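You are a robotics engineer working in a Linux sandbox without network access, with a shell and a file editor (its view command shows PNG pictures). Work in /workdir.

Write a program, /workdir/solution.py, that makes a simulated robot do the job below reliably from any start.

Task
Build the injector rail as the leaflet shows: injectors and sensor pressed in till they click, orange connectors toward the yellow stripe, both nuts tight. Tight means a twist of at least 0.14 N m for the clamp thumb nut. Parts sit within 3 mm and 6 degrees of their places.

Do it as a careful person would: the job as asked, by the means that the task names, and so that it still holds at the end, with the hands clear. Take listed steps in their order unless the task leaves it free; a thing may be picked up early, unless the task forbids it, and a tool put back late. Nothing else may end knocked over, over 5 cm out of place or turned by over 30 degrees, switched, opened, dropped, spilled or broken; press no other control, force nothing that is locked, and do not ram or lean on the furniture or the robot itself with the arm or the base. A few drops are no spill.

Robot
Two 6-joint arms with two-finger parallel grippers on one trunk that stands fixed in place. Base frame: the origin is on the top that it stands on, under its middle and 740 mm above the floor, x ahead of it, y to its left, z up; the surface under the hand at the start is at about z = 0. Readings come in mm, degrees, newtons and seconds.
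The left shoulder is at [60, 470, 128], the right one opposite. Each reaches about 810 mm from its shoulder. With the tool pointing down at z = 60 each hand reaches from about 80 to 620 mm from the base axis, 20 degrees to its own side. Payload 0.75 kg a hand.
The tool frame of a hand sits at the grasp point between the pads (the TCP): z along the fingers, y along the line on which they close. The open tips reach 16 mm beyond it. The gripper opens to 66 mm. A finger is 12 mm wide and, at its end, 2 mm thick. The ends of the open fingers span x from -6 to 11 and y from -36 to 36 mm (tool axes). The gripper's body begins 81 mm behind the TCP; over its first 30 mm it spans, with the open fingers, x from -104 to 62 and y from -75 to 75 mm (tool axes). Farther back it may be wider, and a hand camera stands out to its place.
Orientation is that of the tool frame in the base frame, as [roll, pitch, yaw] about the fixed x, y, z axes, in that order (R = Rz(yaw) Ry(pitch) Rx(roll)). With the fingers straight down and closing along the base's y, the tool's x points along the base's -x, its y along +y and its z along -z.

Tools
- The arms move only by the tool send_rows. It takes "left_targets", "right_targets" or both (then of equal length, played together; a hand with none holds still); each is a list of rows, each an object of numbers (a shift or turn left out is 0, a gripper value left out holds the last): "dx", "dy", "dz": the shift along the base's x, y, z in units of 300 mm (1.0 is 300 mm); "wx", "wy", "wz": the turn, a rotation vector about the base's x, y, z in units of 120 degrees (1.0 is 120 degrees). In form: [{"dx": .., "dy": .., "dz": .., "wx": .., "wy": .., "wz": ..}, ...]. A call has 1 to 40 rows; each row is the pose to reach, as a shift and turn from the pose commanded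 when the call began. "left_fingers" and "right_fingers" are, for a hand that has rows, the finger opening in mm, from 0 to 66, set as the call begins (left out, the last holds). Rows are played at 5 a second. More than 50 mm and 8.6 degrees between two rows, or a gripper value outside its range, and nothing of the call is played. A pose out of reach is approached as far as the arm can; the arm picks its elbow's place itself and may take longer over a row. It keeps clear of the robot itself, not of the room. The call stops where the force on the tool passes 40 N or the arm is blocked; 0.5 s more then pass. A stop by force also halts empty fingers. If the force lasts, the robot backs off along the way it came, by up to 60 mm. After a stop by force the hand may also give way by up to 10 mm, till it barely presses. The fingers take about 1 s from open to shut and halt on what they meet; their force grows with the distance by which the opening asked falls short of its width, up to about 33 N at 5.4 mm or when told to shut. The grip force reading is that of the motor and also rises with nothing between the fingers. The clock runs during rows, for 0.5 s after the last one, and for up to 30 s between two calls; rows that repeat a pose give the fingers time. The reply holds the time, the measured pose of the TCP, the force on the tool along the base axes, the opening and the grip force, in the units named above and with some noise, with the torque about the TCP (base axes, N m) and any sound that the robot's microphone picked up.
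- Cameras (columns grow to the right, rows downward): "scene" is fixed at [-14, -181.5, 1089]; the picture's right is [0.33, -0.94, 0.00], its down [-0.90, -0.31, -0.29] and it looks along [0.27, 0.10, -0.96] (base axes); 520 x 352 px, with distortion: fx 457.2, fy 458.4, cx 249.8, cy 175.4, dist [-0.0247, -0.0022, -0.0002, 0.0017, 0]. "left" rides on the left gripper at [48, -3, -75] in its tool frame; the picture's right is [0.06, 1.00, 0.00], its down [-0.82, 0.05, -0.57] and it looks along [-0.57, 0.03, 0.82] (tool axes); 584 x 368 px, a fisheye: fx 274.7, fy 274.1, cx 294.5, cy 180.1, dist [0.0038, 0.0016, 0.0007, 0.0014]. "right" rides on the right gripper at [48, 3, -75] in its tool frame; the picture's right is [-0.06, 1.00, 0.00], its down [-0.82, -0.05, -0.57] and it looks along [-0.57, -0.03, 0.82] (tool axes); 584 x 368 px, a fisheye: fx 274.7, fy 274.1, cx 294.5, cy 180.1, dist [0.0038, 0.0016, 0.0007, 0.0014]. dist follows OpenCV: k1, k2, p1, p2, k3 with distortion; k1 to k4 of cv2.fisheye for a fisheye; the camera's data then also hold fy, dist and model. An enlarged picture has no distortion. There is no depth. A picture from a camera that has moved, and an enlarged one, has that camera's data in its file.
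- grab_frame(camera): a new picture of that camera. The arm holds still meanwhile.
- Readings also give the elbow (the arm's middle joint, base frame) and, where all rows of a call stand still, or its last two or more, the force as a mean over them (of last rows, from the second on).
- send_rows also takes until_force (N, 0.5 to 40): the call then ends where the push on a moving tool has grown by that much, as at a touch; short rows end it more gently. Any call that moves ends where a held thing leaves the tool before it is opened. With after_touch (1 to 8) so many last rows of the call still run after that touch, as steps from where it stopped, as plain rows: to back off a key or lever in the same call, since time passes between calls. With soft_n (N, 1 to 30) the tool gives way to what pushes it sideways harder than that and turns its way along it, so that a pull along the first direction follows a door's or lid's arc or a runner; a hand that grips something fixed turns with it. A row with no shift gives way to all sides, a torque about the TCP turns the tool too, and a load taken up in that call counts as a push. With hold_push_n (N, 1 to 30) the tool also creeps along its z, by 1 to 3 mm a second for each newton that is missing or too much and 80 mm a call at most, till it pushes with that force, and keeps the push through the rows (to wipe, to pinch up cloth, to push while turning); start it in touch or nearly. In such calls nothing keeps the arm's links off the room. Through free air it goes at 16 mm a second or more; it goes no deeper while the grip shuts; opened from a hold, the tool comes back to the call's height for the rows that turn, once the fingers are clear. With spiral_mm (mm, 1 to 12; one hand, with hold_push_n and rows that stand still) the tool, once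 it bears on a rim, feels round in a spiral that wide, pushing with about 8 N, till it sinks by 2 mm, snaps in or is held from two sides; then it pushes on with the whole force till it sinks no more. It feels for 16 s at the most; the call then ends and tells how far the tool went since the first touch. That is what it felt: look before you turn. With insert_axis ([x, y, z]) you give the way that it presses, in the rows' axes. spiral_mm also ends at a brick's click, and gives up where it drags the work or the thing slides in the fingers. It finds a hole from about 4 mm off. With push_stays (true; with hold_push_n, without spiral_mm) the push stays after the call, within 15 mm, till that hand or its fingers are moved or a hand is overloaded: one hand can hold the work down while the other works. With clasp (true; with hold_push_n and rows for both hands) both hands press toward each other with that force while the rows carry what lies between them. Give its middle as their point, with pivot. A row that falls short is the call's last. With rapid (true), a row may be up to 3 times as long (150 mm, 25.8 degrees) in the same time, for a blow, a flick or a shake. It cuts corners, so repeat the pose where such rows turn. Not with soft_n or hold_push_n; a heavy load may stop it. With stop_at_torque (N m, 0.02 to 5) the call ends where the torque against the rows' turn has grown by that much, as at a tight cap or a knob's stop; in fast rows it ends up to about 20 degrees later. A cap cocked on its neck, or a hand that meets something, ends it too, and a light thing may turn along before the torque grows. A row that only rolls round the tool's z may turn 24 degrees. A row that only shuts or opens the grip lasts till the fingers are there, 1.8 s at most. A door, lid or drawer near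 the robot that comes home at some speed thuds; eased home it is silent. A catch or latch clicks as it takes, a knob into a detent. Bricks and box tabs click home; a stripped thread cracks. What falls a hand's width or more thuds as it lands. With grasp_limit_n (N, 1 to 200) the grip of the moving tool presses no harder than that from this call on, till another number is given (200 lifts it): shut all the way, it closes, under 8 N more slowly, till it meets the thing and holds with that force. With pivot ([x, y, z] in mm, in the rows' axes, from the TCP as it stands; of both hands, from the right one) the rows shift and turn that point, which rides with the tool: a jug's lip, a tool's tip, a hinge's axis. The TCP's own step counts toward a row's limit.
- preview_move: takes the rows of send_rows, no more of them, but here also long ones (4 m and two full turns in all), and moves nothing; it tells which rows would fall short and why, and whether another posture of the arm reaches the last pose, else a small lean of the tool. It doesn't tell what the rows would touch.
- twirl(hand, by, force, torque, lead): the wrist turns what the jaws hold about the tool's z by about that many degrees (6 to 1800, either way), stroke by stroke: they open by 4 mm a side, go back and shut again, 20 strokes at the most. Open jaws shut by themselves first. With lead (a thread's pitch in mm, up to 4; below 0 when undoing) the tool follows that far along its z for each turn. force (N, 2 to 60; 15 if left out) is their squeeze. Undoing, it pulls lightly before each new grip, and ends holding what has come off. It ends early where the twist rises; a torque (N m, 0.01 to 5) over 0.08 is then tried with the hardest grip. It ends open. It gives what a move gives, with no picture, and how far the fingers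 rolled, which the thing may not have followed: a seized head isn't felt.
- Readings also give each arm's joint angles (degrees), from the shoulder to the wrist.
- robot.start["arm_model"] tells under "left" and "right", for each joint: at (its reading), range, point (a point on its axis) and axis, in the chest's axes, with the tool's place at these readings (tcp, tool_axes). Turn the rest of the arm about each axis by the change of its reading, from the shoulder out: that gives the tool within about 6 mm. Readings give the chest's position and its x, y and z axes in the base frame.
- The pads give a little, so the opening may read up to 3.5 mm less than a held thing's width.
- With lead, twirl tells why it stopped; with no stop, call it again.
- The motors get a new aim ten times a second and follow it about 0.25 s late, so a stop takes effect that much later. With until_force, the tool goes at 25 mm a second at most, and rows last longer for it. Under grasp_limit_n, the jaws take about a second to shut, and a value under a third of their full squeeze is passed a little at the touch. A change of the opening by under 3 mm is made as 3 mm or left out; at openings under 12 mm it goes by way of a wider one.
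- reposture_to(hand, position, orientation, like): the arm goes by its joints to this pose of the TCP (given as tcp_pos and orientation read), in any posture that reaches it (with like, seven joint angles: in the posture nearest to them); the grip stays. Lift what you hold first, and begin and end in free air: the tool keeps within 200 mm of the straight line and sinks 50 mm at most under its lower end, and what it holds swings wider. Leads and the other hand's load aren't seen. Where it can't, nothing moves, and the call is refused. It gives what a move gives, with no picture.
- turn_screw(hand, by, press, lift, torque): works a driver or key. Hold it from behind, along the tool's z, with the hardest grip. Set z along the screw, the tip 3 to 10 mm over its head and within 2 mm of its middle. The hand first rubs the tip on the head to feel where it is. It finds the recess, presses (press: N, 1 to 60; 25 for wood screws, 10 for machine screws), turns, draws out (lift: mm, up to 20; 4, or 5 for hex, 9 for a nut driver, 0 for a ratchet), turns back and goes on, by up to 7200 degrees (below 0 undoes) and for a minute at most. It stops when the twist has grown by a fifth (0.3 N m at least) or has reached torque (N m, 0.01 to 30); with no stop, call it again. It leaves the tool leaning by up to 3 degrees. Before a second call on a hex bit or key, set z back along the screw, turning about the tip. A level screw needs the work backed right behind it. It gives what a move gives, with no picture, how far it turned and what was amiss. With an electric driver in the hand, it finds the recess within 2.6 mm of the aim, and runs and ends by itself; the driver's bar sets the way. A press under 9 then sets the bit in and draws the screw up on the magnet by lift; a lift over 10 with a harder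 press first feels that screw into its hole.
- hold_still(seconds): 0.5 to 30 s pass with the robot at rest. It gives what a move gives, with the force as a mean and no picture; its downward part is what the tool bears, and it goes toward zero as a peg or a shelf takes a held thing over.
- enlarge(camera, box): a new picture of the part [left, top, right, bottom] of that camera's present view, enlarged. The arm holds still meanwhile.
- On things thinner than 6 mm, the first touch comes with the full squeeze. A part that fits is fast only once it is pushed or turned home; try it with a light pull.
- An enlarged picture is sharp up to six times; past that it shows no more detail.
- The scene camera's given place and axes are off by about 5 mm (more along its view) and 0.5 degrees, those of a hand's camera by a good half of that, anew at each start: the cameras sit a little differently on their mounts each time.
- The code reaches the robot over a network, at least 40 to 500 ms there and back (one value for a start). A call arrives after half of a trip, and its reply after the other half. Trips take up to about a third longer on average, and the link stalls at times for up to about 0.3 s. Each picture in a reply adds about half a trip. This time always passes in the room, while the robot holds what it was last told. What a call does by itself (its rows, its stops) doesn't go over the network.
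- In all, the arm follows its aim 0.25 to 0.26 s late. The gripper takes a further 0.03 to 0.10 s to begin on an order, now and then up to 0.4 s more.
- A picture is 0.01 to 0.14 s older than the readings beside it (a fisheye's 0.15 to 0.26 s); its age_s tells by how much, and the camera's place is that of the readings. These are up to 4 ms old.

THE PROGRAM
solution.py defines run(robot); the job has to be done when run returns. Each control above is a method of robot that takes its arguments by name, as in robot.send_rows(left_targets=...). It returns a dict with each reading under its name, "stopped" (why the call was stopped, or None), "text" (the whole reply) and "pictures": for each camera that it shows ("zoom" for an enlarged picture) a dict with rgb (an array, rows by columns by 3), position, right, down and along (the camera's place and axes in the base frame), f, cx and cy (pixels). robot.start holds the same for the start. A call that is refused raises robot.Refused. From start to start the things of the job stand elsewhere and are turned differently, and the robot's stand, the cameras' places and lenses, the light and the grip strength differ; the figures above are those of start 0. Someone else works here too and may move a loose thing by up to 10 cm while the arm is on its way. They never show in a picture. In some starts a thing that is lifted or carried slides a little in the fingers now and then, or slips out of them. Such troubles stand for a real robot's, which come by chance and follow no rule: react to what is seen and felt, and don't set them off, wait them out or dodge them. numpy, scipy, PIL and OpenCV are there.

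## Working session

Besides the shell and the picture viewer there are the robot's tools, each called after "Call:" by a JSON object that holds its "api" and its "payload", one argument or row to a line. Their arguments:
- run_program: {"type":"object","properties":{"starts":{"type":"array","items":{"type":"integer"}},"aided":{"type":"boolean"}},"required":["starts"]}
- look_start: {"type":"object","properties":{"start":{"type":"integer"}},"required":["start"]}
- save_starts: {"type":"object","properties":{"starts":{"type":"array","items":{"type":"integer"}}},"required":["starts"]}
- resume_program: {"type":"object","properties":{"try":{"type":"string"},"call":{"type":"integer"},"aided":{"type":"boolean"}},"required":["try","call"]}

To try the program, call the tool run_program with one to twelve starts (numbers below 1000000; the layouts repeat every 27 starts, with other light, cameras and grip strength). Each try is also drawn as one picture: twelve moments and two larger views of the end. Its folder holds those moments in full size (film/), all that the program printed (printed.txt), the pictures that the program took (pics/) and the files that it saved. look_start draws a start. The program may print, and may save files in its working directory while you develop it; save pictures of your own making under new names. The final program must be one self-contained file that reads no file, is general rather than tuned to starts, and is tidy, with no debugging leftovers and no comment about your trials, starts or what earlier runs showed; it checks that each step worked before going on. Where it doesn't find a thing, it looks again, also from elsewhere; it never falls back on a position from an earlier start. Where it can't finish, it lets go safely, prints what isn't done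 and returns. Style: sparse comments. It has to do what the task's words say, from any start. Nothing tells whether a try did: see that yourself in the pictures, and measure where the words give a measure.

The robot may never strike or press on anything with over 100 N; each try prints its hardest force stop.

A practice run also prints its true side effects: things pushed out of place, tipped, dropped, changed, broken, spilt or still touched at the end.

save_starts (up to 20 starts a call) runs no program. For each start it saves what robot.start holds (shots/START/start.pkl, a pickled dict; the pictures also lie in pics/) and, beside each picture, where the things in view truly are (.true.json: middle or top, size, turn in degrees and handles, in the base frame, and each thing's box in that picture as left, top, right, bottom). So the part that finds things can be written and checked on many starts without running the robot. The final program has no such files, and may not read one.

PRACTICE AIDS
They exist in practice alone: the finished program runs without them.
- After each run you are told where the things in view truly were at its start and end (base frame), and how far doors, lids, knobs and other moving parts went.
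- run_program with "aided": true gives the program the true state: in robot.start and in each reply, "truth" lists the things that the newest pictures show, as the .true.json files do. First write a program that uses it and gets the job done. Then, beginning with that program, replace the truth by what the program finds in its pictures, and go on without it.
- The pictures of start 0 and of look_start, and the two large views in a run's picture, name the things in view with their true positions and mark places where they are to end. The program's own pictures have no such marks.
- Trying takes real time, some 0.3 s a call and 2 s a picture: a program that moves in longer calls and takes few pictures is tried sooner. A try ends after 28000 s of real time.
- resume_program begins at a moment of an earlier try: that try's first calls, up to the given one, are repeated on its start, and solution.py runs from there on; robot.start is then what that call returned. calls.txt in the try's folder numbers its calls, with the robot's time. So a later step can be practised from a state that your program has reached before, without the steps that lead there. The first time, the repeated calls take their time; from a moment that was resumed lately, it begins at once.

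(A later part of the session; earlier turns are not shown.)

```bash
cd /workdir; cat src/g_plan.py src/h_find.py
```

```text
# ---------------------------------------------------------------- choosing grasps

PAD = 3.3  # the middle of the fingertips along the tool's x
# For each part: height of the grasp on its axis, how far the fingertips go past it, the opening to come with and to shut to, squeeze.
GRIPS = {'seal': (8, 3, 29, 14.5, 200), 'injector': (71.5, 4.5, 27, 0, 20), 'sensor': (30, 4.5, 32, 0, 20),
         'bar': (4, 1, 33, 0, 15), 'nut': (10, 6.5, 33, 0, 10)}


def upright(T):
    return T[2, 2] > .7


def inverted(T):
    return T[2, 2] < -.7


def turned(seat, step=15):
    return [seat @ spin(Z * a) for a in range(0, 360, step)]


def grasp_pose(kind, azimuth, lean):
    """The tool's pose in the part's frame."""
    height, depth = GRIPS[kind][:2]
    pad = 0 if kind == 'nut' else PAD
    if kind in ('seal', 'bar', 'nut') and abs(lean) < 60:
        depth -= (8.3 - pad) * abs(np.sin(np.radians(lean)))
    if kind == 'seal' and abs(lean) > 30:
        height -= 3
    return pose(downward(azimuth, lean), Z * height) @ shift(-pad, 0, depth - 16)


def grasps(kind, T):
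    """Grasps of a part that rests at T, each with how awkward it is."""
    if kind == 'bar':
        return [(grasp_pose(kind, azimuth, lean), abs(lean) / 15) for azimuth in (0, 180) for lean in (0, -12, 12, -24, 24)]
    if kind == 'nut' and inverted(T):
        over = shift(0, 0, 18) @ spin(X * 180)
        return [(over @ G, cost) for G, cost in grasps(kind, T @ over)]
    up = heading(T[2, :2])
    if upright(T):
        level = [azimuth for azimuth in up + np.arange(0, 360, 15) if abs(T[2, :3] @ downward(azimuth)[:, 1]) < .1]
        return [(grasp_pose(kind, azimuth, lean), abs(lean) / 8) for azimuth in level for lean in (0, -12, 12, -24, 24, 40, -49)]
    rolls, leans = ((0,), (40, 49, 70, 90, 115)) if kind in TUMBLED else ((0, -15, 15, -30, 30), (45, 52, 60, 70, 90))
    return [(grasp_pose(kind, up + side + roll, lean * sign), abs(roll) / 12 + abs(lean - 45) / 20 + (sign < 0 and kind == 'injector') * 3)
            for side, sign in ((0, 1), (180, -1)) for roll in rolls for lean in leans]


class Planner(Mover):
    def __init__(self, robot):
        super().__init__(robot)
        self.tried = []
        self.palm = lattice(*PALM, 40)

    def strain(self, arm, poses, fine=False):
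        """How near the arm is to its limits at these poses and just over them; for fine work a bent elbow is steadier."""
        q = np.array([arm.solve(poses), arm.solve(shift(0, 0, 25) @ poses)])
        spare = np.minimum(q - LOWEST, HIGHEST - q).min(0)
        cost = (1 - spare / (10, 10, 14, 20, 12, 10)).clip(0) @ (2, 2, 2, 2, 2, 3) + (35 - q[0, ..., 4]).clip(0) / 8
        palm = self.palm @ poses[..., :3, :3].swapaxes(-1, -2) + poses[..., None, :3, 3] - arm.base[:3, 3]
        at_base = ((norm(palm[..., :2], axis=-1) < 118) & (palm[..., 2] < 40)).any(-1)
        return np.where((spare.min(-1) < 0) | at_base, np.inf, cost + fine * (68 - q[0, ..., 2]).clip(0) / 4)

    def staleness(self, poses):
        """How often such tool poses have been tried before."""
        return sum((norm(poses[..., :3, 3] - T[:3, 3], axis=-1) < 10) & ((poses[..., :3, :3] * T[:3, :3]).sum((-1, -2)) > 2.6) for T in self.tried)

    def crowding(self, T, opening, thing):
        """How near the open hand is to other things, at T and on its way there."""
        points = apply(T, hand_points(opening))
        if points[:, 2].min() < 1 + min(0, thing.bottom(thing.T)) or apply(T, HAND_BODY)[:, 2].min() < 9:
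            return np.inf
        gap = clearance(np.vstack([points, points[::2] + 12 * Z, points[1::2] + 25 * Z]), self.others(thing), 10)
        return np.inf if gap < 1.5 else (10 - gap) / 3

    def carry(self, thing, T, targets, limit=np.inf, fine=False):
        """The best way to take a thing from T to one of the target poses: (cost, arm, grasp, target), or None."""
        opening, targets, best, options = GRIPS[thing.kind][2], np.array(targets), None, []
        most_lean = {'nut': 1, 'seal': 30}.get(thing.kind, 180) if fine else 180
        for G, cost in grasps(thing.kind, T):
            for arm in self.arms * bool(between(G[:3, 2], -Z) < most_lean):
                total = cost + self.strain(arm, T @ G) + self.strain(arm, targets @ G, fine) + self.staleness(T @ G) + self.staleness(targets @ G)
                options += [(total[k], arm, G, k) for k in np.flatnonzero(total < limit)]
        at_pick, weighed = {}, 0
        for total, arm, G, k in sorted(options, key=lambda o: o[0]):
            if total >= limit or (best and weighed > 60):
                break
            if id(G) not in at_pick:
                at_pick[id(G)] = self.crowding(T @ G, opening, thing)
            total += at_pick[id(G)]
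            if total < limit:
                total += self.crowding(targets[k] @ G, opening - 3, thing)
                weighed += 1
            if total < limit:
                limit, best = total, (total, arm, G, targets[k])
        return best

    def free_spots(self, thing, goal):
        """Places on the table that both the arm nearest the thing and the arm nearest its goal reach, best first."""
        giver, taker = (min(self.arms, key=lambda arm: norm(arm.base[:3, 3] - p)) for p in (thing.middle, goal))
        spots, out = [], []
        for x, y in itertools.product(range(120, 500, 25), range(-400, 401, 25)):
            away = {arm: norm(arm.base[:2, 3] - (x, y)) for arm in self.arms}
            farthest = max(away[giver], away[taker], 480)
            if farthest < 580 and min(away.values()) > 260:
                gap = clearance(ring(thing.radius * .7, 8, x, y, 12), self.others(thing), 70)
                if gap > 22:
                    spots.append((farthest / 15 - gap / 10 + norm(thing.middle[:2] - (x, y)) / 400, x, y))
        for _, x, y in sorted(spots):
            if all(np.hypot(x - u, y - v) > 60 for u, v in out):
                out.append((x, y))
        return out[:10]

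    def relay(self, thing, targets, limit):
        """The best first leg to a free spot on the table from where a thing can go on to its targets, or None."""
        if limit < 2.5:
            return None
        round_one, spots = thing.kind in TUMBLED, self.free_spots(thing, targets[0, :3, 3])
        usual = max(RESTS.get(thing.kind, [np.eye(4)])[:2], key=lambda R: R[2, :3] @ thing.T[2, :3])
        best = None
        # A seal or nut that cannot be stood up at once is first laid on its side, facing a better way.
        for rest in [usual] + TUMBLED.get(thing.kind, [])[:not upright(thing.T)]:
            direct = rest is usual
            rest = shift(*-apply(rest, thing.centre)[:2], 0) @ rest
            for count, (x, y) in enumerate(spots):
                for yaw in [0] if round_one and direct else range(0, 360, 30):
                    T = shift(x, y, 0) @ spin(Z * yaw) @ rest
                    second = self.carry(thing, T, targets if direct else turned(shift(x, y, 0), 30), limit, fine=direct)
                    first = second and self.carry(thing, thing.T, turned(T) if round_one else [T], (limit - second[0]) * 2)
                    if first:
                        limit, best = second[0] + first[0] / 2, first
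                if best and count >= 2:
                    break
            if best:
                return best


# ---------------------------------------------------------------- finding and measuring

KINDS = ('long block', 'square block', 'bar', 'injector', 'sensor', 'nut', 'seal')
STATIONS = [(290, 110), (120, 170), (260, 400), (440, 370), (450, 130), (70, 10), (330, 560), (130, 320), (560, 250), (200, 250), (340, -30)]


def resting(kind, T, give=1):
    """The spread of a thing's pose where it rests; with more give, it may be propped up."""
    if kind == 'bar':
        return spread_along(T, (6, 6, .4 * give, .3, .5 * give, 6))
    if kind in RESTS and abs(T[2, 2]) < .7:
        return spread_along(turn(Z * heading(T[:3, 2])), (6, 6, .3 * give, 4 if kind == 'injector' else .1, .6 * give, 6))
    return spread_along(np.eye(3), (6, 6, .4 * give, .5 * give, .5 * give, .1 if kind in ('seal', 'nut', 'sensor') else 6))


def levelled(thing, T):
    """The nearest pose in which a thing stands straight or lies flat."""
    axis = T[:3, 2]
    S = nudge(T, np.r_[0, 0, 0, angles(swing(axis, axis * (Z if abs(axis[2]) > .7 else X + Y)))], thing.centre)
    return shift(0, 0, thing.bottom(T) - thing.bottom(S)) @ S


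def tumbles(thing, T, level, arm):
    """The other ways in which a seal or a nut may rest where it is."""
    homeward = heading(arm.base[:3, 3] - T[:3, 3])
    ways = [spin(Z * (homeward + yaw)) @ TUMBLED[thing.kind][0] for yaw in range(-75, 90 if thing.kind == 'seal' else 270, 30)]
    ways += RESTS[thing.kind] + TUMBLED[thing.kind][1:]
    return [shift(*(apply(T, thing.centre) - apply(S, thing.centre))[:2], level) @ S for S in ways if between(S[:3, 2], T[:3, 2]) > 10]


class Finder(Planner):
    def __init__(self, robot):
        super().__init__(robot)
        self.rail, self.cal, self.surveyed = None, None, False
        self.fitted = {}  # the parts' seats on the rail, by kind and place

    def vacant(self, kind):
        return [x for x in PLACES[kind] if (kind, x) not in self.fitted]

    def lacking(self, kind):
        return len(self.of(kind)) < (len(self.vacant(kind)) if kind in PLACES else 1)

    def state(self, arm, tag, T=None, point=(0, 0, 0)): #dev
        log(f'  t{arm.reply["time_s"]:.0f}', tag, '' if T is None else difference(arm.tool, T, point), 'F', arm.force, 'open', arm.opening, arm.reply[arm.side + '_finger_force'], says(arm)) #dev

    def show(self, arm, tag, shape, picture, fit, guess): #dev
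        n = dump(tag, picture, [(shape, fit.T)], [(fingers(arm.opening), arm.tool)]) #dev
        log(f'  #{n}', tag, '%.2f' % fit.score, fit.count, difference(fit.T, guess, fit.centre), *['%s %.1f' % kv for kv in getattr(fit, 'shares', {}).items()]) #dev

    def screens(self, arm, thing):
        out = [(fingers(arm.opening), arm.tool)]
        if arm.held not in (None, thing):
            out.append((arm.held.shape, arm.tool @ arm.hold))
        if thing is not self.rail:
            out.append((self.rail.shape, self.rail.T))
        return out

    def overlook(self, arm, point, distance=400, lowest=300):
        """Takes the camera to where it looks down on a point, clear of the fingers; false if it cannot."""
        options = []
        for yaw, pitch, roll in itertools.product(range(0, 360, 20), range(-25, 66, 10), (0, -20, 20)):
            T = arm.view(point, distance, downward(yaw, pitch, roll), 15)
            T = shift(0, 0, max(0, lowest - T[2, 3])) @ T
            slant = between(apply(T, arm.mount()[:3, 3]) - point, Z)
            options.append((self.strain(arm, T) + (slant / 15) ** 2 + norm(arm.solve(T) - arm.q) / 90, T))
        for cost, T in sorted(options, key=lambda o: o[0])[:40]:
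            if cost < np.inf and self.room(arm, arm.solve(T)) >= 25:
                self.go(arm, T)
                if not arm.held and arm.opening < 60:
                    arm.grip(66, rows=3)
                return True
        return False

    def nearest_arm(self, point):
        return min(self.arms, key=lambda arm: norm(arm.base[:3, 3] - point) + 60 * arm.parked)

    def tour(self, near=None):
        """Takes the hands over the table, first round a point if one is given, and yields the arm at each stop."""
        stops = [] if near is None else [(self.nearest_arm(near), near * (1, 1, 0) + d) for d in np.vstack([0 * Z, ring(110, 0, n=3)])]
        for stations in (STATIONS[:5], STATIONS[5:]):
            stops += [(arm, np.array([x, y * arm.sign, 0.])) for arm in sorted(self.arms, key=lambda a: a.parked) for x, y in stations]
        for arm, point in stops:
            if self.overlook(arm, point):
                yield arm

    def scene(self):
        return Picture(self.robot.grab_frame(camera='scene')['pictures']['scene'])

    def get_bearings(self):
        """Finds the leaflet and the rail, calibrates the arms on the rail, and then finds the rest."""
        for arm in self.arms:
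            self.park(arm)
        for picture in itertools.chain([self.scene()], (arm.look() for arm in self.tour())):
            for kind in ('leaflet', 'rail'):
                found = [] if self.of(kind) else spot(kind, [View(picture, self.of('leaflet'))])
                log(kind, [('%.2f' % s, T[:2, 3], heading(T[:3, 0])) for s, T in found[:2]], dump('start', picture)) #dev
                if found and found[0][0] > .82:
                    self.things.append(Thing(kind, found[0][1]))
            if self.of('leaflet') and self.of('rail'):
                break
        if not self.of('rail'):
            raise Trouble('the rail is not to be seen')
        self.rail = self.of('rail')[0]
        self.cal = Calibration(self.arms, self.rail)
        for arm in self.arms:
            self.calibrate(arm)
        pictures = []
        for arm in self.tour():
            pictures.append(self.scan(arm, KINDS))
            if len(pictures) >= 10 and not any(map(self.lacking, KINDS)):
                break
        for leaflet in self.of('leaflet'):
            found = spot('leaflet', [View(picture) for picture in pictures], near=leaflet.T)
            log('leaflet', [('%.2f' % s, T[:2, 3], heading(T[:3, 0])) for s, T in found[:2]]) #dev
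            if found and found[0][0] > .85:
                leaflet.T = found[0][1]
        self.surveyed = True

    def calibrate(self, arm):
        """Finds the arm's errors from the sight of its fingertips, and of the rail from several sides."""
        picture = arm.look(apply(arm.tool, (0, 0, 5)), 110)
        T = arm.tool
        for reach in (8, 1.5):
            fit = Fit(fingers(arm.opening, True), T, picture, reach=reach, spread=(4, 4, 4, .3, .3, .3))
            T = fit.T
        if fit.score > .4:
            self.cal.update(arm, picture, fit, True)
        log(arm.side, 'fingers', fit.score, arm.error[9:]) #dev
        known = False
        for yaw, pitch, roll, distance in ((0, 15, 0, 330), (0, -15, 0, 230), (70, 10, -20, 250), (140, 25, 0, 230), (-70, 10, 20, 250), (-140, 25, 0, 230)):
            point = apply(self.rail.T, (15, 0, 20))
            outward = (point - arm.base[:3, 3]) * (1, 1, 0)
            for back in range(0, 300, 20):
                T = shift(*-back * unit(outward)) @ arm.view(point, distance, downward(heading(outward) + yaw, pitch, roll))
                T[2, 3] = max(T[2, 3], 135)
                if arm.reaches(T, 4) and self.room(arm, arm.solve(T)) >= 25:
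                    self.go(arm, T)
                    known = (known and self.fix_rail(arm, self.rail.T, 0)) or self.spot_rail(arm)
                    break
        log(arm.error, self.cal.x[30:]) #dev

    def fix_rail(self, arm, guess, play=1.):
        """Fits the whole rail near a guess and learns from it; false if it is not there."""
        picture = arm.look(apply(guess, (15, 0, 30)), 340)

        def fitted(T):
            for reach in (16, 2.5):
                fit = Fit(self.rail.shape, T, picture, self.screens(arm, self.rail), reach, (15, 15, 15, 4, 4, 4), slack=.5)
                T = fit.T
            return fit

        fit = fitted(guess)
        # The ports repeat, so a fit may be one port off.
        for step in (-40, 40):
            while .3 < fit.score < .93 and (other := fitted(fit.T @ shift(step, 0, 0))).score > fit.score + .03:
                log('  ALIAS', fit.score, other.score) #dev
                fit = other
        self.show(arm, 'whole rail', self.rail.shape, picture, fit, self.rail.T) #dev
        if fit.score > .55:
            self.cal.follow(arm, picture, fit, play)
        return fit.score > .55

    def spot_rail(self, arm):
        found = spot('rail', [View(arm.look(), self.of('leaflet'))])
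        return any(self.fix_rail(arm, T) for score, T in found[:2] if score > .45)

    def find_rail(self):
        """Looks for the rail anew, and gives the arm that sees it."""
        for arm in self.tour(self.rail.middle):
            if self.fix_rail(arm, self.rail.T, 9) or self.spot_rail(arm):
                for thing in self.things:
                    if thing.seat is not None:
                        thing.T = self.rail.T @ thing.seat
                return arm
        raise Trouble('the rail is not to be seen')

    def sight_rail(self, arm, point, learn=False, guess=None, spread=(2, 2, 1.2, .4, .4, .6), size=200):
        """The rail as this arm's camera sees it round one of its points; where too little of it shows, as it was last known."""
        guess = self.rail.T if guess is None else guess
        picture = arm.look(apply(guess, point), size)
        for reach in (4, 9):
            fit = Fit(self.rail.shape, guess, picture, self.screens(arm, self.rail), reach, spread, point, .5)
            self.show(arm, 'rail', self.rail.shape, picture, fit, guess) #dev
            if fit.score > .55:
                break
        else:
            if fit.count > 70 and fit.score < .4:
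                raise Trouble('the rail is not where it was')
            fit.T, fit.spread = guess, spread
        if learn and fit.score > .6:
            self.cal.follow(arm, picture, fit)
            fit.T = arm.tool @ arm.mount() @ inv(picture.pose) @ fit.T
        return fit

    def identify(self, arm, thing, guesses, reach):
        """The best fit of a resting thing, from guesses, in a close picture; it may turn out to have tumbled or to be propped up."""
        kind, middle, level = thing.kind, apply(guesses[0], thing.centre), thing.bottom(guesses[0])
        picture = arm.look(middle, 2 * thing.radius + 2 * reach + 24)
        screens, sight = self.screens(arm, thing), picture.pose[:3, 3] - middle
        close = norm(sight) < 220

        def best_of(poses, reach, give=1):
            slack = .8 if kind == 'nut' and not close else .25
            return max((Fit(thing.shape, T, picture, screens, reach, resting(kind, T, give), slack=slack) for T in poses), key=lambda f: f.score)

        best = best_of([levelled(thing, T) for T in guesses], reach)
        if kind in TUMBLED and .15 < best.score < .85:
            # From straight above, a nut looks the same either way up.
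            other = best_of([T for T in tumbles(thing, best.T, level, arm) if T[2, 2] * best.T[2, 2] > -.5 or between(sight, Z) > 18], 6)
            log('     plain %.2f tumbled %.2f' % (best.score, other.score), other.T[:3, 2]) #dev
            best = other if other.score > best.score + .05 else best
        if kind in GRIPS:
            for tilts, enough in (([0 * Z], .9), (ring(14, 0, n=4), .8 * (best.score > .3 and kind != 'bar'))):
                if best.score < enough:
                    tilted = [nudge(best.T, np.r_[0, 0, norm(a) / 5, a], thing.centre) for a in tilts]
                    propped = best_of(tilted + guesses[:1], min(reach, 6), 12)
                    log('     flat %.2f propped %.2f' % (best.score, propped.score), difference(propped.T, best.T, thing.centre)) #dev
                    best = propped if propped.score > best.score + .1 else best
            # Size tells depth poorly: what seems sunk into its support is nearer along the line of sight.
            top = ground(apply(best.T, thing.centre), self.of('rail', 'long block', 'square block', 'bar'))
            best.T = shift(*sight / sight[2] * max(0, top * (level > top - 4) - 2 * close - thing.bottom(best.T))) @ best.T
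        self.show(arm, thing.kind, thing.shape, picture, best, guesses[0]) #dev
        return best

    def scan(self, arm, kinds):
        """Adds the things that this camera sees well and that are not known yet; gives its wide picture."""
        picture = arm.look()
        dump('wide', picture) #dev
        view, eye = View(picture, self.of('leaflet')), picture.pose[:3, 3]
        for kind in filter(self.lacking, kinds):
            small = kind in RESTS
            found = spot(kind, [view], self.of('rail', 'long block', 'square block', 'bar') * small)
            guesses = [(T, apply(T, LOOKS[kind][0][1].mean(0))) for score, T in found if score > (.55 if small else .8)]
            while guesses and self.lacking(kind):
                first = guesses[0][1]
                same = [between(key - eye, first - eye) < 2 for _, key in guesses]
                group = [T for (T, key), alike in zip(guesses, same) if alike and not self.covered(key, eye, kind)]
                guesses = [g for g, alike in zip(guesses, same) if not alike]
                if group and between(eye - first, Z) < 38:
                    thing = Thing(kind, group[0])
                    fit = self.identify(arm, thing, group, 6)
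                    # The rail's own edges can pass for a good share of a part's.
                    if fit.score > (.84 if kind in ('nut', 'bar') and self.rail.distance(apply(fit.T, thing.cloud)) < 3 else .6):
                        thing.T = fit.T
                        self.things.append(thing)
                        log('FOUND', kind, thing.middle, thing.T[:3, 2]) #dev
        return picture

    def covered(self, point, eye, kind):
        """Whether what shows at a point is a thing that is known already."""
        return any(hidden(apply(inv(t.T), [point]), apply(inv(t.T), eye), t.shape, 9 if t.kind == kind else 2)[0] for t in self.things)

    def search(self, kind, near=None):
        """Looks till one more thing of a kind is found."""
        known = len(self.of(kind))
        for count, arm in enumerate(self.tour(near)):
            self.scan(arm, [kind])
            if len(self.of(kind)) > known or (known and count >= 3):
                return
        raise Trouble('no %s is to be seen' % kind)

    def check_hold(self, arm):
        """Measures how the thing sits in the fingers, between whose pads it can only slide and swivel."""
        thing, shape = arm.held, arm.held.shape
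        if not arm.gripping:
            raise Trouble('the %s is not in the fingers' % thing.kind)
        if thing.kind == 'seal':
            squash = inv(arm.hold) @ np.diag([1, min(1, (arm.opening + 1) / 18), 1, 1]) @ arm.hold
            shape = [Solid(apply(squash, s.points), s.colour) for s in shape]
        T, grasp = arm.tool @ arm.hold, Z * GRIPS[thing.kind][0]
        picture, screens = arm.look(apply(T, thing.centre), 2 * thing.radius + 30), self.screens(arm, thing)
        fit = Fit(shape, T, picture, screens, 3, spread_along(arm.tool, (1, .3, .5, .15, .15, .2)), grasp)
        swivels = [nudge(fit.T, np.r_[0, 0, 0, arm.tool[:3, 1] * a], grasp) for a in ((0, -12, 12) if fit.score < .65 else (0,))]
        loose = spread_along(arm.tool, (2, .3, .7, .15, 6, .2) if thing.kind == 'seal' and fit.score > .6 else (4, .3, 4, .15, 6, .2))
        slid = max((Fit(shape, S, picture, screens, 8, loose, grasp) for S in swivels), key=lambda f: f.score)
        log('     firm %.2f slid %.2f' % (fit.score, slid.score), difference(inv(arm.tool) @ slid.T, arm.hold, grasp)) #dev
        fit = slid if slid.score > fit.score + .08 else fit
        self.show(arm, 'hold', shape, picture, fit, T) #dev
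        if fit.score < .4:
            raise Trouble('the %s sits badly in the fingers' % thing.kind)
        arm.hold = inv(arm.tool) @ fit.T
```

```bash
cd /workdir; sed -n 1,270p src/i_job.py
```

```text
# ---------------------------------------------------------------- handling the parts

# Heights on the rail: fast in place, standing there loosely, and at the port's mouth.
SEAT = {'seal': 29.5, 'injector': 12.3, 'sensor': 21.5, 'bar': SHOULDER, 'nut': SHOULDER + 8}
LOOSE = dict(SEAT, injector=14.3, sensor=23.5, nut=STUD_TOP - 2)
MOUTH = {'injector': 40.5, 'sensor': RAIL_TOP}
PECKS = ((0, 0), (1.2, 0), (-1.2, 0), (0, 1.2), (0, -1.2))


class Handler(Finder):
    def __init__(self, robot):
        super().__init__(robot)
        self.last_seen = {}
        self.shaken = 0  # mishaps since the last step that worked

    def lose(self, thing, place=None):
        self.things.remove(thing)
        self.last_seen[thing.kind] = thing.middle if place is None else place

    def pick(self, arm, thing, G):
        """Takes a thing by the grasp G; false if it did not lie as planned."""
        height, _, width, shut, force = GRIPS[thing.kind]
        planned = thing.T
        arm.grip(width)
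        self.go(arm, shift(0, 0, 25) @ planned @ G)
        fit = self.identify(arm, thing, [planned], 12)
        if fit.score < .5:
            log('  GONE') #dev
            self.lose(thing)
            return False
        change = difference(fit.T, planned, thing.centre)
        for other in self.of(*KINDS):
            if other.distance(thing.middle[None], 70) < 70:
                other.T = shift(*change[:2], 0) @ other.T
        thing.T, T = fit.T, fit.T @ G
        if norm(change[:3]) > 12 or norm(change[3:]) > 10 or not arm.reaches(T) or self.crowding(T, width, thing) == np.inf:
            log('  replan', change) #dev
            return False
        arm.line(shift(0, 0, 15) @ T)
        if self.identify(arm, thing, [thing.T], 3).score < .45:
            log('  GONE late') #dev
            self.lose(thing)
            return False
        arm.line(T, 5)
        arm.settle(T, across=1, along=.8)
        self.state(arm, 'at', T) #dev
        if norm(difference(T, arm.tool)[:3]) > 4:
            raise Trouble('the hand does not get to the ' + thing.kind)
        arm.grip(shut, force, 6)
        self.state(arm, 'gripped', T) #dev
        arm.held, arm.hold, arm.taken_at = thing, inv(arm.tool) @ thing.T, T
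        arm.hold = nudge(arm.hold, np.r_[0, -apply(arm.hold, Z * height)[1], 0, angles(swing(arm.hold[:3, 2], arm.hold[:3, 2] * (1, 0, 1)))], Z * height)
        arm.line(shift(0, 0, 25) @ T)
        self.check_hold(arm)
        return True

    def let_go(self, arm, away=25 * Z):
        thing = arm.held
        thing.T = arm.tool @ arm.hold
        arm.push(0)
        arm.held = None
        arm.grip(GRIPS[thing.kind][2] - 3, rows=3)
        arm.line(shift(*away) @ arm.tool)

    def lay_down(self, arm, T):
        """Sets the held thing down with the tool near T, as low as both can go."""
        thing = arm.held
        lowest = min(thing.bottom(T @ arm.hold), apply(T, hand_points(arm.opening))[:, 2].min() - 1)
        T = shift(0, 0, max(0, -lowest)) @ T
        self.go(arm, shift(0, 0, 20) @ T)
        arm.settle(T, across=5, along=1, tilt=2)
        self.state(arm, 'laid', T) #dev
        self.let_go(arm)

    def choose(self, kind, targets):
        """Which thing to take next, one astray on the rail first, and how: (thing, plan, whether that is only a first leg)."""
        if kind in self.last_seen or not self.of(kind):
            self.search(kind, self.last_seen.pop(kind, None))
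        plans = [(self.carry(thing, thing.T, targets, fine=True), thing) for thing in self.of(kind)]
        for plan, thing in sorted(plans, key=lambda p: (self.rail.distance(p[1].cloud) > 6, p[0][0] if p[0] else np.inf)):
            relay = self.relay(thing, targets, plan[0] - 3 if plan else np.inf)
            if relay or plan:
                return thing, relay or plan, bool(relay)
        for thing in self.of(kind):
            self.lose(thing)
        raise Trouble('there is no way to carry the ' + kind)

    def fetch(self, kind, height, step=15):
        """Takes a thing so that it can go to a vacant place, by way of the table if need be; gives the arm, the thing and its pose there."""
        for _ in range(10):
            strays = [thing for thing in self.of(*PLACES) if thing.kind != kind or len(self.of(kind)) > 1]
            x = max(self.vacant(kind), key=lambda x: clearance(apply(self.rail.T, [(x, 0, height)]), strays, 20))
            thing, (cost, arm, G, target), relay = self.choose(kind, self.rail.T @ np.array(turned(shift(x, 0, height), step)))
            log('plan', thing.kind, 'relay' if relay else 'direct', arm.side, '%.1f' % cost, thing.middle, arm.solve(thing.T @ G), (thing.T @ G)[:3, 2], '->', target[:3, 3], arm.solve(target @ G), (target @ G)[:3, 2]) #dev
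            seat = inv(self.rail.T) @ target
            self.tried.append(thing.T @ G)
            if self.pick(arm, thing, G):
                self.tried.append(target @ G)
                if not relay:
                    return arm, thing, seat
                self.lay_down(arm, target @ inv(arm.hold))
                thing.T = target
        raise Trouble('could not get hold of the ' + kind)

    def bring(self, arm, place):
        """Carries the held thing to a place on the rail, making sure of the rail from above, and measures it in the fingers."""
        if norm(difference(self.rail.T @ place @ inv(arm.hold), arm.tool)) > 45:
            above = arm.solve(self.rail.T @ place @ inv(arm.hold))
            self.go(arm, arm.tool_at(self.raised(arm, above, arm.tool_at(above)[2, 3] + max(10, 105 - place[2, 3]))[-1]))
            self.sight_rail(arm, place[:3, 3] * (1, 1, 0) + RAIL_TOP * Z, learn=True, size=300)
        T = self.rail.T @ place @ inv(arm.hold)
        arm.line(T) if norm(difference(T, arm.tool)) < 45 else self.go(arm, T)
        self.check_hold(arm)

    def poise(self, arm, rail, entry, lift):
        """The tool pose from which a dip by lift takes the held thing to its entry pose on the rail."""
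        T = rail @ entry @ inv(arm.hold)
        if not arm.reaches(T, -1):
            raise Trouble('out of reach')
        return arm.tool_at(arm.dipped(arm.solve(T), -lift, arm.hold[:3, 3]))

    def align(self, arm, entry, lift, across):
        """Poises the held thing before its entry pose, as the camera sees it and the rail."""
        self.bring(arm, shift(0, 0, 14) @ entry)
        tip = arm.hold[:3, 3]
        for looks in range(6):
            rail = self.sight_rail(arm, entry[:3, 3], learn=looks == 0).T
            T = self.poise(arm, rail, entry, lift)
            self.state(arm, 'align', T, tip) #dev
            if arm.settle(T, tip, 1.3 * across, 1.3, 1.3, tries=0):
                break
            arm.settle(T, tip, across, 1, 1)
        return rail

    def lower(self, arm, rail, goal):
        """Dips the held thing to a height on the rail, or till it bears on something; gives what is left to go."""
        def left():
            return (inv(rail) @ arm.tool @ arm.hold)[2, 3] - goal

        arm.dip(left(), arm.hold[:3, 3])
        for more in (0, 1, 2):
            self.state(arm, 'lower %.1f' % left()) #dev
            if left() < 1 or (more and arm.force[2] > 3):
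                break
            arm.dip(left() + 1 + more, arm.hold[:3, 3], relax=False)
        return left()

    def measure(self, arm, thing, guesses, rail, spread, reach=3., least=.45):
        """The pose of a thing that stands on the rail."""
        picture = arm.look(apply(guesses[0], thing.centre), 2 * thing.radius + 30)
        screens = [(fingers(arm.opening), arm.tool), (self.rail.shape, rail)]
        fit = max((Fit(thing.shape, T, picture, screens, reach, spread, slack=.35) for T in guesses), key=lambda f: f.score)
        self.show(arm, 'set ' + thing.kind, thing.shape, picture, fit, guesses[0]) #dev
        if fit.score < least:
            raise Missing('the %s is not where it was put' % thing.kind)
        return fit.T

    def examine(self, arm, thing, guesses, spread, reach=3., first=False):
        """Measures a thing from guesses in the rail's frame; gives its pose there, and the rail's. One missed at first sight is lost."""
        rail = self.sight_rail(arm, guesses[0][:3, 3], learn=first).T
        try:
            return inv(rail) @ self.measure(arm, thing, rail @ np.array(guesses), rail, spread, reach), rail
        except Missing:
            if first:
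                self.lose(thing)
            raise

    def put(self, thing, seat):
        thing.seat, thing.T = seat, self.rail.T @ seat

    def standing(self, kind):
        """The thing of a kind that has been stood on the rail but is not fast yet, if there is one."""
        return next((thing for thing in self.of(kind) if thing.seat is not None), None)

    def review(self, arm):
        """Looks whether a lost part has ended up in one of its places."""
        for kind, x in [(kind, x) for kind in self.last_seen for x in self.vacant(kind)]:
            if kind in self.last_seen:
                thing, rail = Thing(kind, np.eye(4)), self.rail.T
                seats = np.array(turned(shift(x, 0, LOOSE[kind]), 30 if kind == 'injector' else 360))
                with suppress(Missing):
                    found = inv(rail) @ self.measure(arm, thing, rail @ seats, rail, (1, 1, 1, 1, 1, 9 if kind == 'injector' else .1), 2, .65)
                    self.put(thing, seats[0] @ spin(Z * heading(found[:3, 0]) * (kind == 'injector')))
                    self.things.append(thing)
                    del self.last_seen[kind]
                    log('ADOPTED', kind, x) #dev

    def check_seals(self, arm):
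        """Looks at the seals that no injector holds yet; one that is in doubt has to be seen to again."""
        for x in self.vacant('injector'):
            if ('seal', x) in self.fitted:
                thing = Thing('seal', np.eye(4))
                self.put(thing, self.fitted.pop(('seal', x)))
                self.things.append(thing)
                self.reshape()
                with suppress(Missing):
                    self.measure(arm, thing, [thing.T], self.rail.T, (1, 1, .5, 1, 1, .1), 2, .6)
                    self.mount(thing, thing.seat)

    def mount(self, thing, seat):
        self.things.remove(thing)
        self.fitted[thing.kind, round(seat[0, 3])] = seat
        self.reshape()

    def reshape(self):
        """Makes the fitted parts a part of the rail's shape, less the holes that they cover."""
        shape = SHAPES['rail']
        for (kind, x), seat in self.fitted.items():
            shape = [s for s in shape if s.planes is not None or abs(s.points[:, 0].mean() - x) > 1]
            shape += [Solid(apply(seat, s.points), s.colour) for s in SHAPES[kind]]
        self.rail.shape = shape

    def sweep(self, arm, q, opening, thing):
        """The angles between which the last joint can turn, from posture q, without the hand meeting anything."""
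        def free(angle):
            points = apply(arm.tool_at(q + ROLL_JOINT * (angle - q[5])), hand_points(opening))
            return clearance(points[points[:, 2] > 110], self.others(thing), 10) > 8

        low, high = q[5], q[5]
        while low > LOWEST[5] + 5 and free(max(low - 10, LOWEST[5] + 5)):
            low = max(low - 10, LOWEST[5] + 5)
        while high < HIGHEST[5] - 5 and free(min(high + 10, HIGHEST[5] - 5)):
            high = min(high + 10, HIGHEST[5] - 5)
        return low, high

    def overhand(self, thing, poses, height, opening):
        """Takes a hand over a thing, coaxial, so that it can turn it through these poses; gives the arm and the grasp."""
        best = np.inf, None, None
        for arm, azimuth in itertools.product(self.arms, range(0, 360, 10)):
            G = pose(downward(azimuth), Z * (height + 16))
            tools = np.array(poses) @ G
            cost = self.strain(arm, tools, True).max() + arm.parked + 2.5 * (thing.kind == 'injector') * (1 - G[1, 0])
            if cost < best[0]:
                cost += max(self.crowding(T, opening, thing) for T in tools)
            if cost < best[0] and len(poses) > 1:
                low, high = self.sweep(arm, arm.solve(tools[0]), opening, thing)
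                cost += 0 if low <= arm.solve(tools[1])[5] <= high else 20
            if cost < best[0]:
                best = cost, arm, G
        _, arm, G = best
        if not arm:
            raise Trouble('cannot reach over the ' + thing.kind)
        arm.grip(opening)
        self.go(arm, shift(0, 0, 28) @ poses[0] @ G)
        return arm, G

    def recover(self):
        """Frees the hands after a mishap; what they still hold goes back to where it was taken."""
        for arm in self.arms:
            thing, place = arm.held, arm.tool[:3, 3]
            if thing:
                with suppress(Trouble):
                    arm.grip(*GRIPS[thing.kind][3:], 6)
                    if arm.gripping:
                        self.lay_down(arm, shift(0, 0, 1) @ arm.taken_at)
                        place = thing.middle
                self.lose(thing, place)
                arm.held = None
            if not arm.parked:
                arm.grip(min(66, max(arm.opening + 8, 24)), rows=3)
                arm.drive(self.raised(arm, arm.q, 130))


# ---------------------------------------------------------------- the job


class Job(Handler):
    def put_seal(self):
        thing = self.standing('seal')
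        if thing:
```

```bash
cd /workdir; sed -n 271,540p src/i_job.py; cat dev/devkit.py dev/x7.py dev/build.sh dev/lib.py
```

```text
            arm, _ = self.overhand(thing, [thing.T], 13, 26)
        else:
            arm, thing, seat = self.fetch('seal', RAIL_TOP)
            rail = self.align(arm, shift(0, 0, -1) @ seat, 3.5, .45)
            self.lower(arm, rail, SEAT['seal'])
            self.state(arm, 'down', rail @ seat @ inv(arm.hold), arm.hold[:3, 3]) #dev
            self.let_go(arm)
            self.put(thing, shift(0, 0, SEAT['seal'] - RAIL_TOP) @ seat)
        seat = thing.seat
        cocked = [nudge(seat, np.r_[0, 0, 2, 25 * a], thing.centre) for a in ring(1, 0, n=6)]
        found, rail = self.examine(arm, thing, [seat] + cocked, (1.5, 1.5, 1.5, 10, 10, .1), 2.5, first=True)
        thing.T, thing.seat = rail @ found, None
        miss = difference(found, seat, thing.centre)
        log('SEAL', miss, tr(arm, 'seal', thing.middle)) #dev
        if between(found[:3, 2], Z) > 8 or norm(miss[:3]) > 3:
            raise Trouble('the seal does not sit in its port')
        self.mount(thing, seat)

    def stand(self, kind):
        """Puts an injector or the sensor loosely into its port."""
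        mouth = MOUTH[kind]
        arm, thing, seat = self.fetch(kind, mouth)
        for across, along in PECKS:
            side = (seat @ inv(arm.hold))[:3, 1]
            rail = self.align(arm, shift(*(across * np.cross(side, Z) + along * side - Z)) @ seat, 4, .5)
            left = self.lower(arm, rail, mouth - 6)
            self.state(arm, 'dipped', rail @ seat @ inv(arm.hold), arm.hold[:3, 3]) #dev
            if left < 2:
                break
            arm.line(shift(0, 0, 8) @ arm.tool)
        else:
            raise Trouble('the %s does not enter its port' % kind)
        arm.line(rail @ shift(0, 0, SEAT[kind] + 5 - mouth) @ seat @ inv(arm.hold), 3, learn=0)
        self.state(arm, 'down', rail @ seat @ inv(arm.hold), arm.hold[:3, 3]) #dev
        self.let_go(arm, -25 * arm.tool[:3, 2])
        self.put(thing, shift(0, 0, LOOSE[kind] - mouth) @ seat)
        log('STOOD', tr(arm, thing.kind, thing.middle)) #dev
        return thing

    def press_in(self, kind):
        """Stands an injector or the sensor in its port, turns the connector to the stripe, and presses till it clicks."""
        thing, keyed = self.standing(kind) or self.stand(kind), kind == 'injector'
        height, width = (65, 22) if keyed else (40, 24)
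        spread = (1.2, 1.2, 2, 2, 2, 8 if keyed else .1)
        x = thing.seat[0, 3]
        seat = shift(x, 0, SEAT[kind]) @ spin(Z * 180)
        arm, G = self.overhand(thing, [thing.T] + [self.rail.T @ seat] * keyed, height, width)
        guesses = [shift(0, 0, up) @ thing.seat @ spin(Z * a) for up in (0, 8) for a in (0, -30, 30)[:1 + 2 * keyed]]
        stood, rail = self.examine(arm, thing, guesses, spread, 4, first=not thing.clicked)
        log('   stands', stood[:3, 3], stood[:3, 2], heading(stood[:3, 0])) #dev
        top = apply(stood, Z * height)
        T = rail @ shift(*top - Z * height) @ spin(Z * heading(stood[:3, 0])) @ G
        arm.heard = ''
        arm.line(T, 5)
        arm.settle(T, across=.5)
        arm.grip(0, 200, 5)
        self.state(arm, 'gripped', T) #dev
        if not arm.gripping:
            raise Trouble('missed the ' + kind)
        upright_there = rail @ shift(x, 0, stood[2, 3]) @ spin(Z * heading(stood[:3, 0])) @ G
        if norm(top[:2] - (x, 0)) > 1.5 or stood[2, 3] > seat[2, 3] + 5:
            arm.settle(upright_there, across=.6, tries=4)
            arm.push(5)
            self.state(arm, 'righted', upright_there) #dev
        if keyed:
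            arm.roll(arm.q[5] + arm.solve(rail @ seat @ G)[5] - arm.solve(T)[5], 12)
            self.put(thing, shift(0, 0, 2) @ seat)
            for _ in range(4):
                stood, _ = self.examine(arm, thing, [thing.seat @ spin(Z * a) for a in (0, -20, 20)], spread)
                askew = wrap(heading(stood[:3, 0]) - 180)
                log('   askew %.1f' % askew, tr(arm, thing.kind, thing.middle)) #dev
                if abs(askew) < 1.5:
                    break
                arm.roll(arm.q[5] + askew)
        T = arm.tool
        with suppress(Stopped):
            for force in (8, 14, 20, 25, 29, 33, 37, 41, 45, 49):
                if not thing.clicked and 'snap' not in arm.heard:
                    arm.push(force)
                    self.state(arm, 'push %d' % force, T) #dev
        thing.clicked |= 'snap' in arm.heard
        arm.push(0)
        arm.grip(width, rows=3)
        arm.line(shift(0, 0, 28) @ T)
        stood, _ = self.examine(arm, thing, [seat, shift(0, 0, 8) @ seat], spread, 4)
        log('PRESSED', arm.heard, stood[:3, 3], stood[:3, 2], heading(stood[:3, 0]), tr(arm, thing.kind, thing.middle), tr(arm, 'rail', thing.middle)) #dev
        if not thing.clicked:
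            raise Trouble('the %s did not click' % kind)
        if keyed and abs(wrap(heading(stood[:3, 0]) - 180)) > 4:
            raise Trouble('the connector does not face the stripe')
        self.mount(thing, seat)

    def set_bar(self):
        arm, thing, seat = self.fetch('bar', STUD_TOP, 180)
        for across, along in PECKS:
            # The bar hides the rail below it, so the rail is sighted from either side.
            self.bring(arm, shift(0, 32, 14) @ seat)
            fit = self.sight_rail(arm, seat[:3, 3], size=400)
            arm.line(self.rail.T @ shift(0, -32, 14) @ seat @ inv(arm.hold))
            rail = self.sight_rail(arm, seat[:3, 3], guess=fit.T, spread=fit.spread, size=400).T
            T = self.poise(arm, rail, shift(along, across, 0) @ seat, 3)
            arm.line(shift(0, 0, 6) @ T)
            self.check_hold(arm)
            T = self.poise(arm, rail, shift(along, across, 0) @ seat, 3)
            arm.settle(T, arm.hold[:3, 3], .4, 1, .3)
            self.state(arm, 'poised', T, arm.hold[:3, 3]) #dev
            if self.lower(arm, rail, STUD_TOP - 6) < 2:
                break
            arm.line(shift(0, 0, 14) @ arm.tool)
        else:
            raise Trouble('the bar does not go over the studs')
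        arm.line(shift(0, 0, SHOULDER + 2 - (inv(rail) @ arm.tool @ arm.hold)[2, 3]) @ arm.tool, 3, learn=0)
        self.state(arm, 'down', rail @ seat @ inv(arm.hold), arm.hold[:3, 3]) #dev
        self.let_go(arm, 40 * Z)
        self.put(thing, shift(0, 0, SHOULDER - STUD_TOP) @ seat)
        return arm, thing, rail

    def put_bar(self):
        thing = self.standing('bar')
        if thing:
            arm, _ = self.overhand(thing, [thing.T], 25, 33)
            rail = self.sight_rail(arm, thing.seat[:3, 3], size=400).T
        else:
            arm, thing, rail = self.set_bar()
        seat, T = thing.seat, rail @ thing.seat
        picture = arm.look(apply(T, thing.centre), 400)
        fit = Fit(thing.shape, T, picture, [(fingers(arm.opening), arm.tool)], 4, spread_along(rail, (1, 1, 5, .5, 3, .5)), thing.centre)
        self.show(arm, 'set bar', thing.shape, picture, fit, T) #dev
        log('BAR', tr(arm, 'bar', thing.middle)) #dev
        thing.T, thing.seat = fit.T, None
        if fit.score < .5:
            self.lose(thing)
        if fit.score < .5 or abs(difference(fit.T, T, thing.centre)[2]) > 3.5:
            raise Trouble('the bar does not lie on the shoulders of the studs')
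        self.mount(thing, seat)

    def start_nut(self):
        """Sets a nut on its stud and turns it, till a light pull shows that the thread has caught."""
        arm, thing, seat = self.fetch('nut', STUD_TOP)
        arm.grip(0, 200, 3)
        q = arm.solve(self.rail.T @ seat @ inv(arm.hold))
        low, high = self.sweep(arm, q, arm.opening, thing)
        seat = seat @ spin(Z * (q[5] - np.clip(high - 200, low, q[5])))
        for across, along in PECKS:
            rail = self.align(arm, shift(across, along, 0) @ seat, 3, .4)
            tip = arm.hold[:3, 3]
            arm.dip(7, tip)
            self.state(arm, 'dipped', rail @ seat @ inv(arm.hold), tip) #dev
            arm.push(6, tip)
            self.state(arm, 'pushed', rail @ seat @ inv(arm.hold), tip) #dev
            log('      ', tr(arm, 'nut', (rail @ seat)[:3, 3])) #dev
            arm.roll(min(high, arm.q[5] + 200), 8, stop_at_torque=.15)
            self.state(arm, 'turned', rail @ seat @ inv(arm.hold), tip) #dev
            log('      ', tr(arm, 'nut', (rail @ seat)[:3, 3])) #dev
            before = arm.tool[2, 3]
            arm.dip(-4.5, tip)
            log('   rise %.1f' % (arm.tool[2, 3] - before), arm.force, tr(arm, 'nut', (rail @ seat)[:3, 3]), tr(arm, 'rail', thing.middle)) #dev
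            if arm.tool[2, 3] < before + 2.2:
                self.let_go(arm)
                self.put(thing, shift(seat[0, 3], 0, LOOSE['nut']))
                return thing
            arm.line(shift(0, 0, 10) @ arm.tool)
        raise Trouble('the nut does not catch on the stud')

    def screw_on(self):
        """Runs a nut down in strokes of the wrist, each centred on it anew, and tightens it."""
        thing = self.standing('nut') or self.start_nut()
        arm, G = self.overhand(thing, [thing.T], 3.5, 31)
        found, rail = self.examine(arm, thing, [thing.seat], (2, 2, .5, .3, .3, .1), 4, first=True)
        log('  nut at', found[:3, 3]) #dev
        low, high = self.sweep(arm, arm.solve(thing.T @ G), 31, thing)
        place = apply(rail, thing.seat[:3, 3])

        def seen():
            return self.measure(arm, thing, [pose(None, place)], shift(*place - apply(rail, thing.seat[:3, 3])) @ rail, (2, 2, .01, .3, .3, .1), 5)[:3, 3]

        def centre(point):
            arm.settle(pose(downward(heading(arm.tool[:3, 0]) + 180), point + G[:3, 3]), across=.35, along=1, tilt=.7)

        # Seen from two sides, the nut shows how far the camera is off the wrist's axis.
        arm.roll(min(high, low + 180))
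        centre(place)
        before, axes = seen(), arm.tool[:2, :2]
        arm.roll(low)
        friction = np.median([arm.roll(arm.q[5] + 3) and arm.torque[2] for _ in range(5)])
        bias = np.linalg.solve(axes - arm.tool[:2, :2] + .05 * np.eye(2), (before - seen())[:2]).clip(-2.5, 2.5)
        log('  sweep', low, high, 'friction', friction, 'bias', bias) #dev
        turns, twists = 0, []
        while turns < 10 and len(twists) < 5 and not (twists and max(twists) > .25 - .02 * len(twists)):
            place[:2] = seen()[:2] - arm.tool[:2, :2] @ bias
            centre(place)
            self.state(arm, 'centred %.1f' % turns, pose(None, place + G[:3, 3])) #dev
            start = arm.q[5]
            arm.grip(0, 200, 5)
            if not arm.roll(high, 8, stop_at_torque=.1):
                twists += self.tighten(arm, high, friction)
            self.state(arm, 'turned', pose(None, place + G[:3, 3])) #dev
            turns += (arm.q[5] - start) / 360
            sunk = min((arm.q[5] - start) / 360, thing.seat[2, 3] - SEAT['nut'])
            self.put(thing, shift(0, 0, -sunk) @ thing.seat)
            place[2] -= sunk
            arm.grip(31, rows=3)
            arm.roll(low)
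        arm.line(shift(0, 0, 25) @ arm.tool)
        log('NUT', turns, twists, tr(arm, 'nut', thing.middle), tr(arm, 'rail', thing.middle)) #dev
        if max(twists + [0]) < .17:
            raise Trouble('the nut does not come tight')
        self.mount(thing, shift(thing.seat[0, 3], 0, SEAT['nut']))

    def tighten(self, arm, limit, friction):
        """Turns on in small steps till the twist is enough or the fingers slip; gives the twist reached, if it had begun to rise."""
        readings, most = [0], 0
        for _ in range(22):
            if arm.q[5] > limit - 3:
                break
            arm.roll(arm.q[5] + 3)
            readings.append(arm.torque[2] - friction)
            twist = np.mean(readings[-2:])
            most = max(most, twist)
            if twist > .25 or twist < most - .08:
                break
        log('  twist', np.array(readings)) #dev
        return [most] * bool(most > .1)

    def undone(self):
        return [kind for kind in PLACES for _ in self.vacant(kind)]

    def advance(self):
        """Looks the rail over and does the first step of the leaflet that is still open."""
        if not self.surveyed:
            return self.get_bearings()
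        if self.fitted or self.last_seen or self.shaken:
            arm = self.find_rail()
            self.review(arm)
            if not self.vacant('seal'):
                self.check_seals(arm)
        kind = self.undone()[0]
        log('=====', kind, len(self.vacant(kind))) #dev
        {'seal': self.put_seal, 'bar': self.put_bar, 'nut': self.screw_on}.get(kind, partial(self.press_in, kind))()

    def work(self):
        """Goes on till all is fitted, looking again after each mishap; gives up when they keep coming."""
        mishaps = 0
        while self.undone():
            try:
                if self.shaken:
                    self.recover()
                self.advance()
                self.shaken = 0
                save(self) #dev
            except (Trouble, np.linalg.LinAlgError, self.robot.Refused) as trouble:
                log('TROUBLE', repr(trouble)) #dev
                if max(a.reply['time_s'] for a in self.arms) > TIME_CAP: raise RuntimeError('time cap') #dev
                self.shaken, mishaps = self.shaken + 1, mishaps + 1
                if self.shaken > 8 or mishaps > 40:
                    raise

    def withdraw(self):
        for move in [self.recover] + [partial(self.park, arm) for arm in sorted(self.arms, key=lambda arm: arm.parked)]:
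            with suppress(Trouble, self.robot.Refused):
                move()


# ---- development aids
import pickle as _pk, os as _os, time as _time
np.set_printoptions(precision=2, suppress=True, linewidth=200)
TIME_CAP = 2300
_F = open('out.txt', 'w', buffering=1); _N = [0]; _os.makedirs('dbg', exist_ok=True)
def log(*a): print(*a, file=_F)
def dump(tag, picture, items=(), screens=()):
    im = np.ascontiguousarray(picture.rgb[:, :, ::-1]); eye = inv(picture.pose)
    for (shape, T), col in zip(items, [(0, 255, 255), (255, 255, 0), (255, 0, 255), (0, 255, 0)] * 9):
        for x, y in outline(shape, eye @ T, picture, [(s, eye @ S) for s, S in screens])[1]:
            cv2.circle(im, (int(x * 16), int(y * 16)), 10, col, -1, cv2.LINE_AA, 4)
    _N[0] += 1; name = f'dbg/{_N[0]:03d}_{tag.replace(" ", "_")}'
    cv2.imwrite(name + '.jpg', im, [1, 92])
    _pk.dump(dict(data=picture.data, pose=picture.pose, items=[T for _, T in items], screens=screens and [S for _, S in screens]), open(name + '.pkl', 'wb'))
    return _N[0]
def truth_things(truth):
    out = []
    for t in truth:
        c, yaw, n = np.array(t['centre']), t['yaw'], t['name']; flat = pose(turn(Z * yaw), c * [1, 1, 0])
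        if n == 'injector rail body': out.append(Thing('rail', flat @ shift(-12.5, 0, 0)))
        elif n == 'injector seal': out.append(Thing('seal', flat))
        elif n == 'clamp bar': out.append(Thing('bar', flat))
        elif n == 'clamp thumb nut': out.append(Thing('nut', flat))
        elif n == 'injector block': out.append(Thing('long block', flat))
        elif n == 'sensor block': out.append(Thing('square block', flat))
        elif n == 'leaflet': out.append(Thing('leaflet', flat @ shift(0, -96.5, 0)))
        elif n == 'gas injector': out.append(Thing('injector', flat @ shift(0, 0, 11) @ spin(-Z * 90) @ spin(Y * 90) @ spin(-Z * 10) @ shift(0, -7, -39)))
        elif n == 'pressure sensor': out.append(Thing('sensor', flat @ shift(0, 0, 10.4) @ spin(Y * 90) @ shift(0, 0, -23)))
    return out
NAMES = {'seal': 'injector seal', 'injector': 'gas injector', 'sensor': 'pressure sensor', 'bar': 'clamp bar', 'nut': 'clamp thumb nut', 'rail': 'injector rail body'}
def tr(arm, kind, p):
    if 'truth' not in arm.robot.start: return ''
    c = [t for t in arm.robot.grab_frame(camera=arm.side).get('truth', []) if t['name'] == NAMES[kind]]
    if not c: return None
    t = min(c, key=lambda t: norm(np.array(t['centre'][:2]) - p[:2])); return t['centre'], t['yaw'], t.get('tilt')
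def says(arm): return ' | '.join(l for l in arm.reply['text'].split('\n') if not l.startswith(('left', 'right', 'chest', 'time_s')))
def save(J, name=None):
    name = name or 'step%02d' % len(J.fitted)
    _pk.dump((J.cal.x, J.cal.P, J.fitted, [(t.kind, t.T, t.seat) for t in J.things], [(a.aim, a.lag, a.parked, a.hold, a.held and J.things.index(a.held), a.taken_at) for a in J.arms]), open(name + '.pkl', 'wb'))
    log('SAVED', name, max(a.reply['time_s'] for a in J.arms), 'cpu %.0f' % _time.process_time())
def restore(J, path):
    x, P, J.fitted, things, arms = _pk.load(open(path, 'rb')); J.things = []
    for k, T, seat in things:
        t = Thing(k, T); J.things.append(t); t.seat = seat
    J.rail = J.of('rail')[0]; J.cal = Calibration(J.arms, J.rail); J.cal.x, J.cal.P = x, P; J.cal.publish(); J.reshape(); J.surveyed = True
    for a, (aim, lag, parked, hold, held, at) in zip(J.arms, arms): a.aim, a.lag, a.parked, a.hold, a.held, a.doubt, a.taken_at = aim, lag, parked, hold, held and J.things[held], 0, at
    return J
def resumed(robot, path):
    s = dict(robot.hold_still(seconds=.5)); s['pictures'] = {}
    for c in ('left', 'right'):
        r = robot.grab_frame(camera=c); s['pictures'][c] = r['pictures'][c]
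    if 'truth' in r: s['truth'] = r['truth']
    robot.start = s
    return restore(Job(robot), path)
def go_through(J):
    try:
        J.work(); log('DONE')
    except Exception:
        import traceback; log(traceback.format_exc())
    J.withdraw()
def run(robot):
    go_through(Job(robot))
#!/bin/bash
# build.sh EXPERIMENT : sources + aids + experiment -> solution.py
cd /workdir; cat src/[a-z]_*.py dev/devkit.py $1 > solution.py; python3 -m py_compile solution.py
import glob, pickle, json, os, sys
exec(compile(''.join(open(f).read() for f in sorted(glob.glob('/workdir/src/[a-z]_*.py'))), 'src', 'exec'))
np.set_printoptions(precision=2, suppress=True, linewidth=200)
def log(*a): pass
def dump(*a): return 0
from show import sheet
def survey(path):
    d = pickle.load(open(path, 'rb')); ps = []
    for p in d['pictures']:
        P = Picture(p['data']); P.pose = p['pose']; P.tag = p['tag']; ps.append(P)
    truth = []
    for t in [t for ts in d['truth'] for t in ts]:
        if not any(u['name'] == t['name'] and norm(np.subtract(u['centre'], t['centre'])) < 5 for u in truth): truth.append(t)
    return ps, truth, d['rail']
def crop(P, p, size, out=240):
    c = apply(inv(P.pose), p); u = P.project(c)[0]; h = size / 2 * P.f / norm(c)
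    M = np.array([[out / 2 / h, 0, out / 2 - u[0] * out / 2 / h], [0, out / 2 / h, out / 2 - u[1] * out / 2 / h]])
    return cv2.warpAffine(P.rgb[:, :, ::-1], M, (out, out), flags=cv2.INTER_CUBIC)
import types, time
def job(run, step=None):
    run = sorted(glob.glob(f'/workdir/runs/{run}'))[-1]; s = int(run.split('start')[1].split('_')[0]) % 27
    J = Job(types.SimpleNamespace(start=pickle.load(open(f'/workdir/shots/{s}/start.pkl', 'rb'))))
    path = sorted(glob.glob(run + '/step*.pkl'))[-1] if step is None else run + '/step%02d.pkl' % step
    x, P, J.fitted, things, arms = pickle.load(open(path, 'rb')); J.things = []
    for k, T, seat in things:
        t = Thing(k, T); J.things.append(t); t.seat = seat
    J.rail = J.of('rail')[0]; J.cal = Calibration(J.arms, J.rail); J.cal.x, J.cal.P = x, P; J.cal.publish(); J.reshape(); J.surveyed = True
    return J
def picture(run, n):
    d = pickle.load(open(glob.glob(f'/workdir/runs/{run}/dbg/{n:03d}_*.pkl')[0], 'rb')); P = Picture(d['data']); P.pose = d['pose']; return P, d
```

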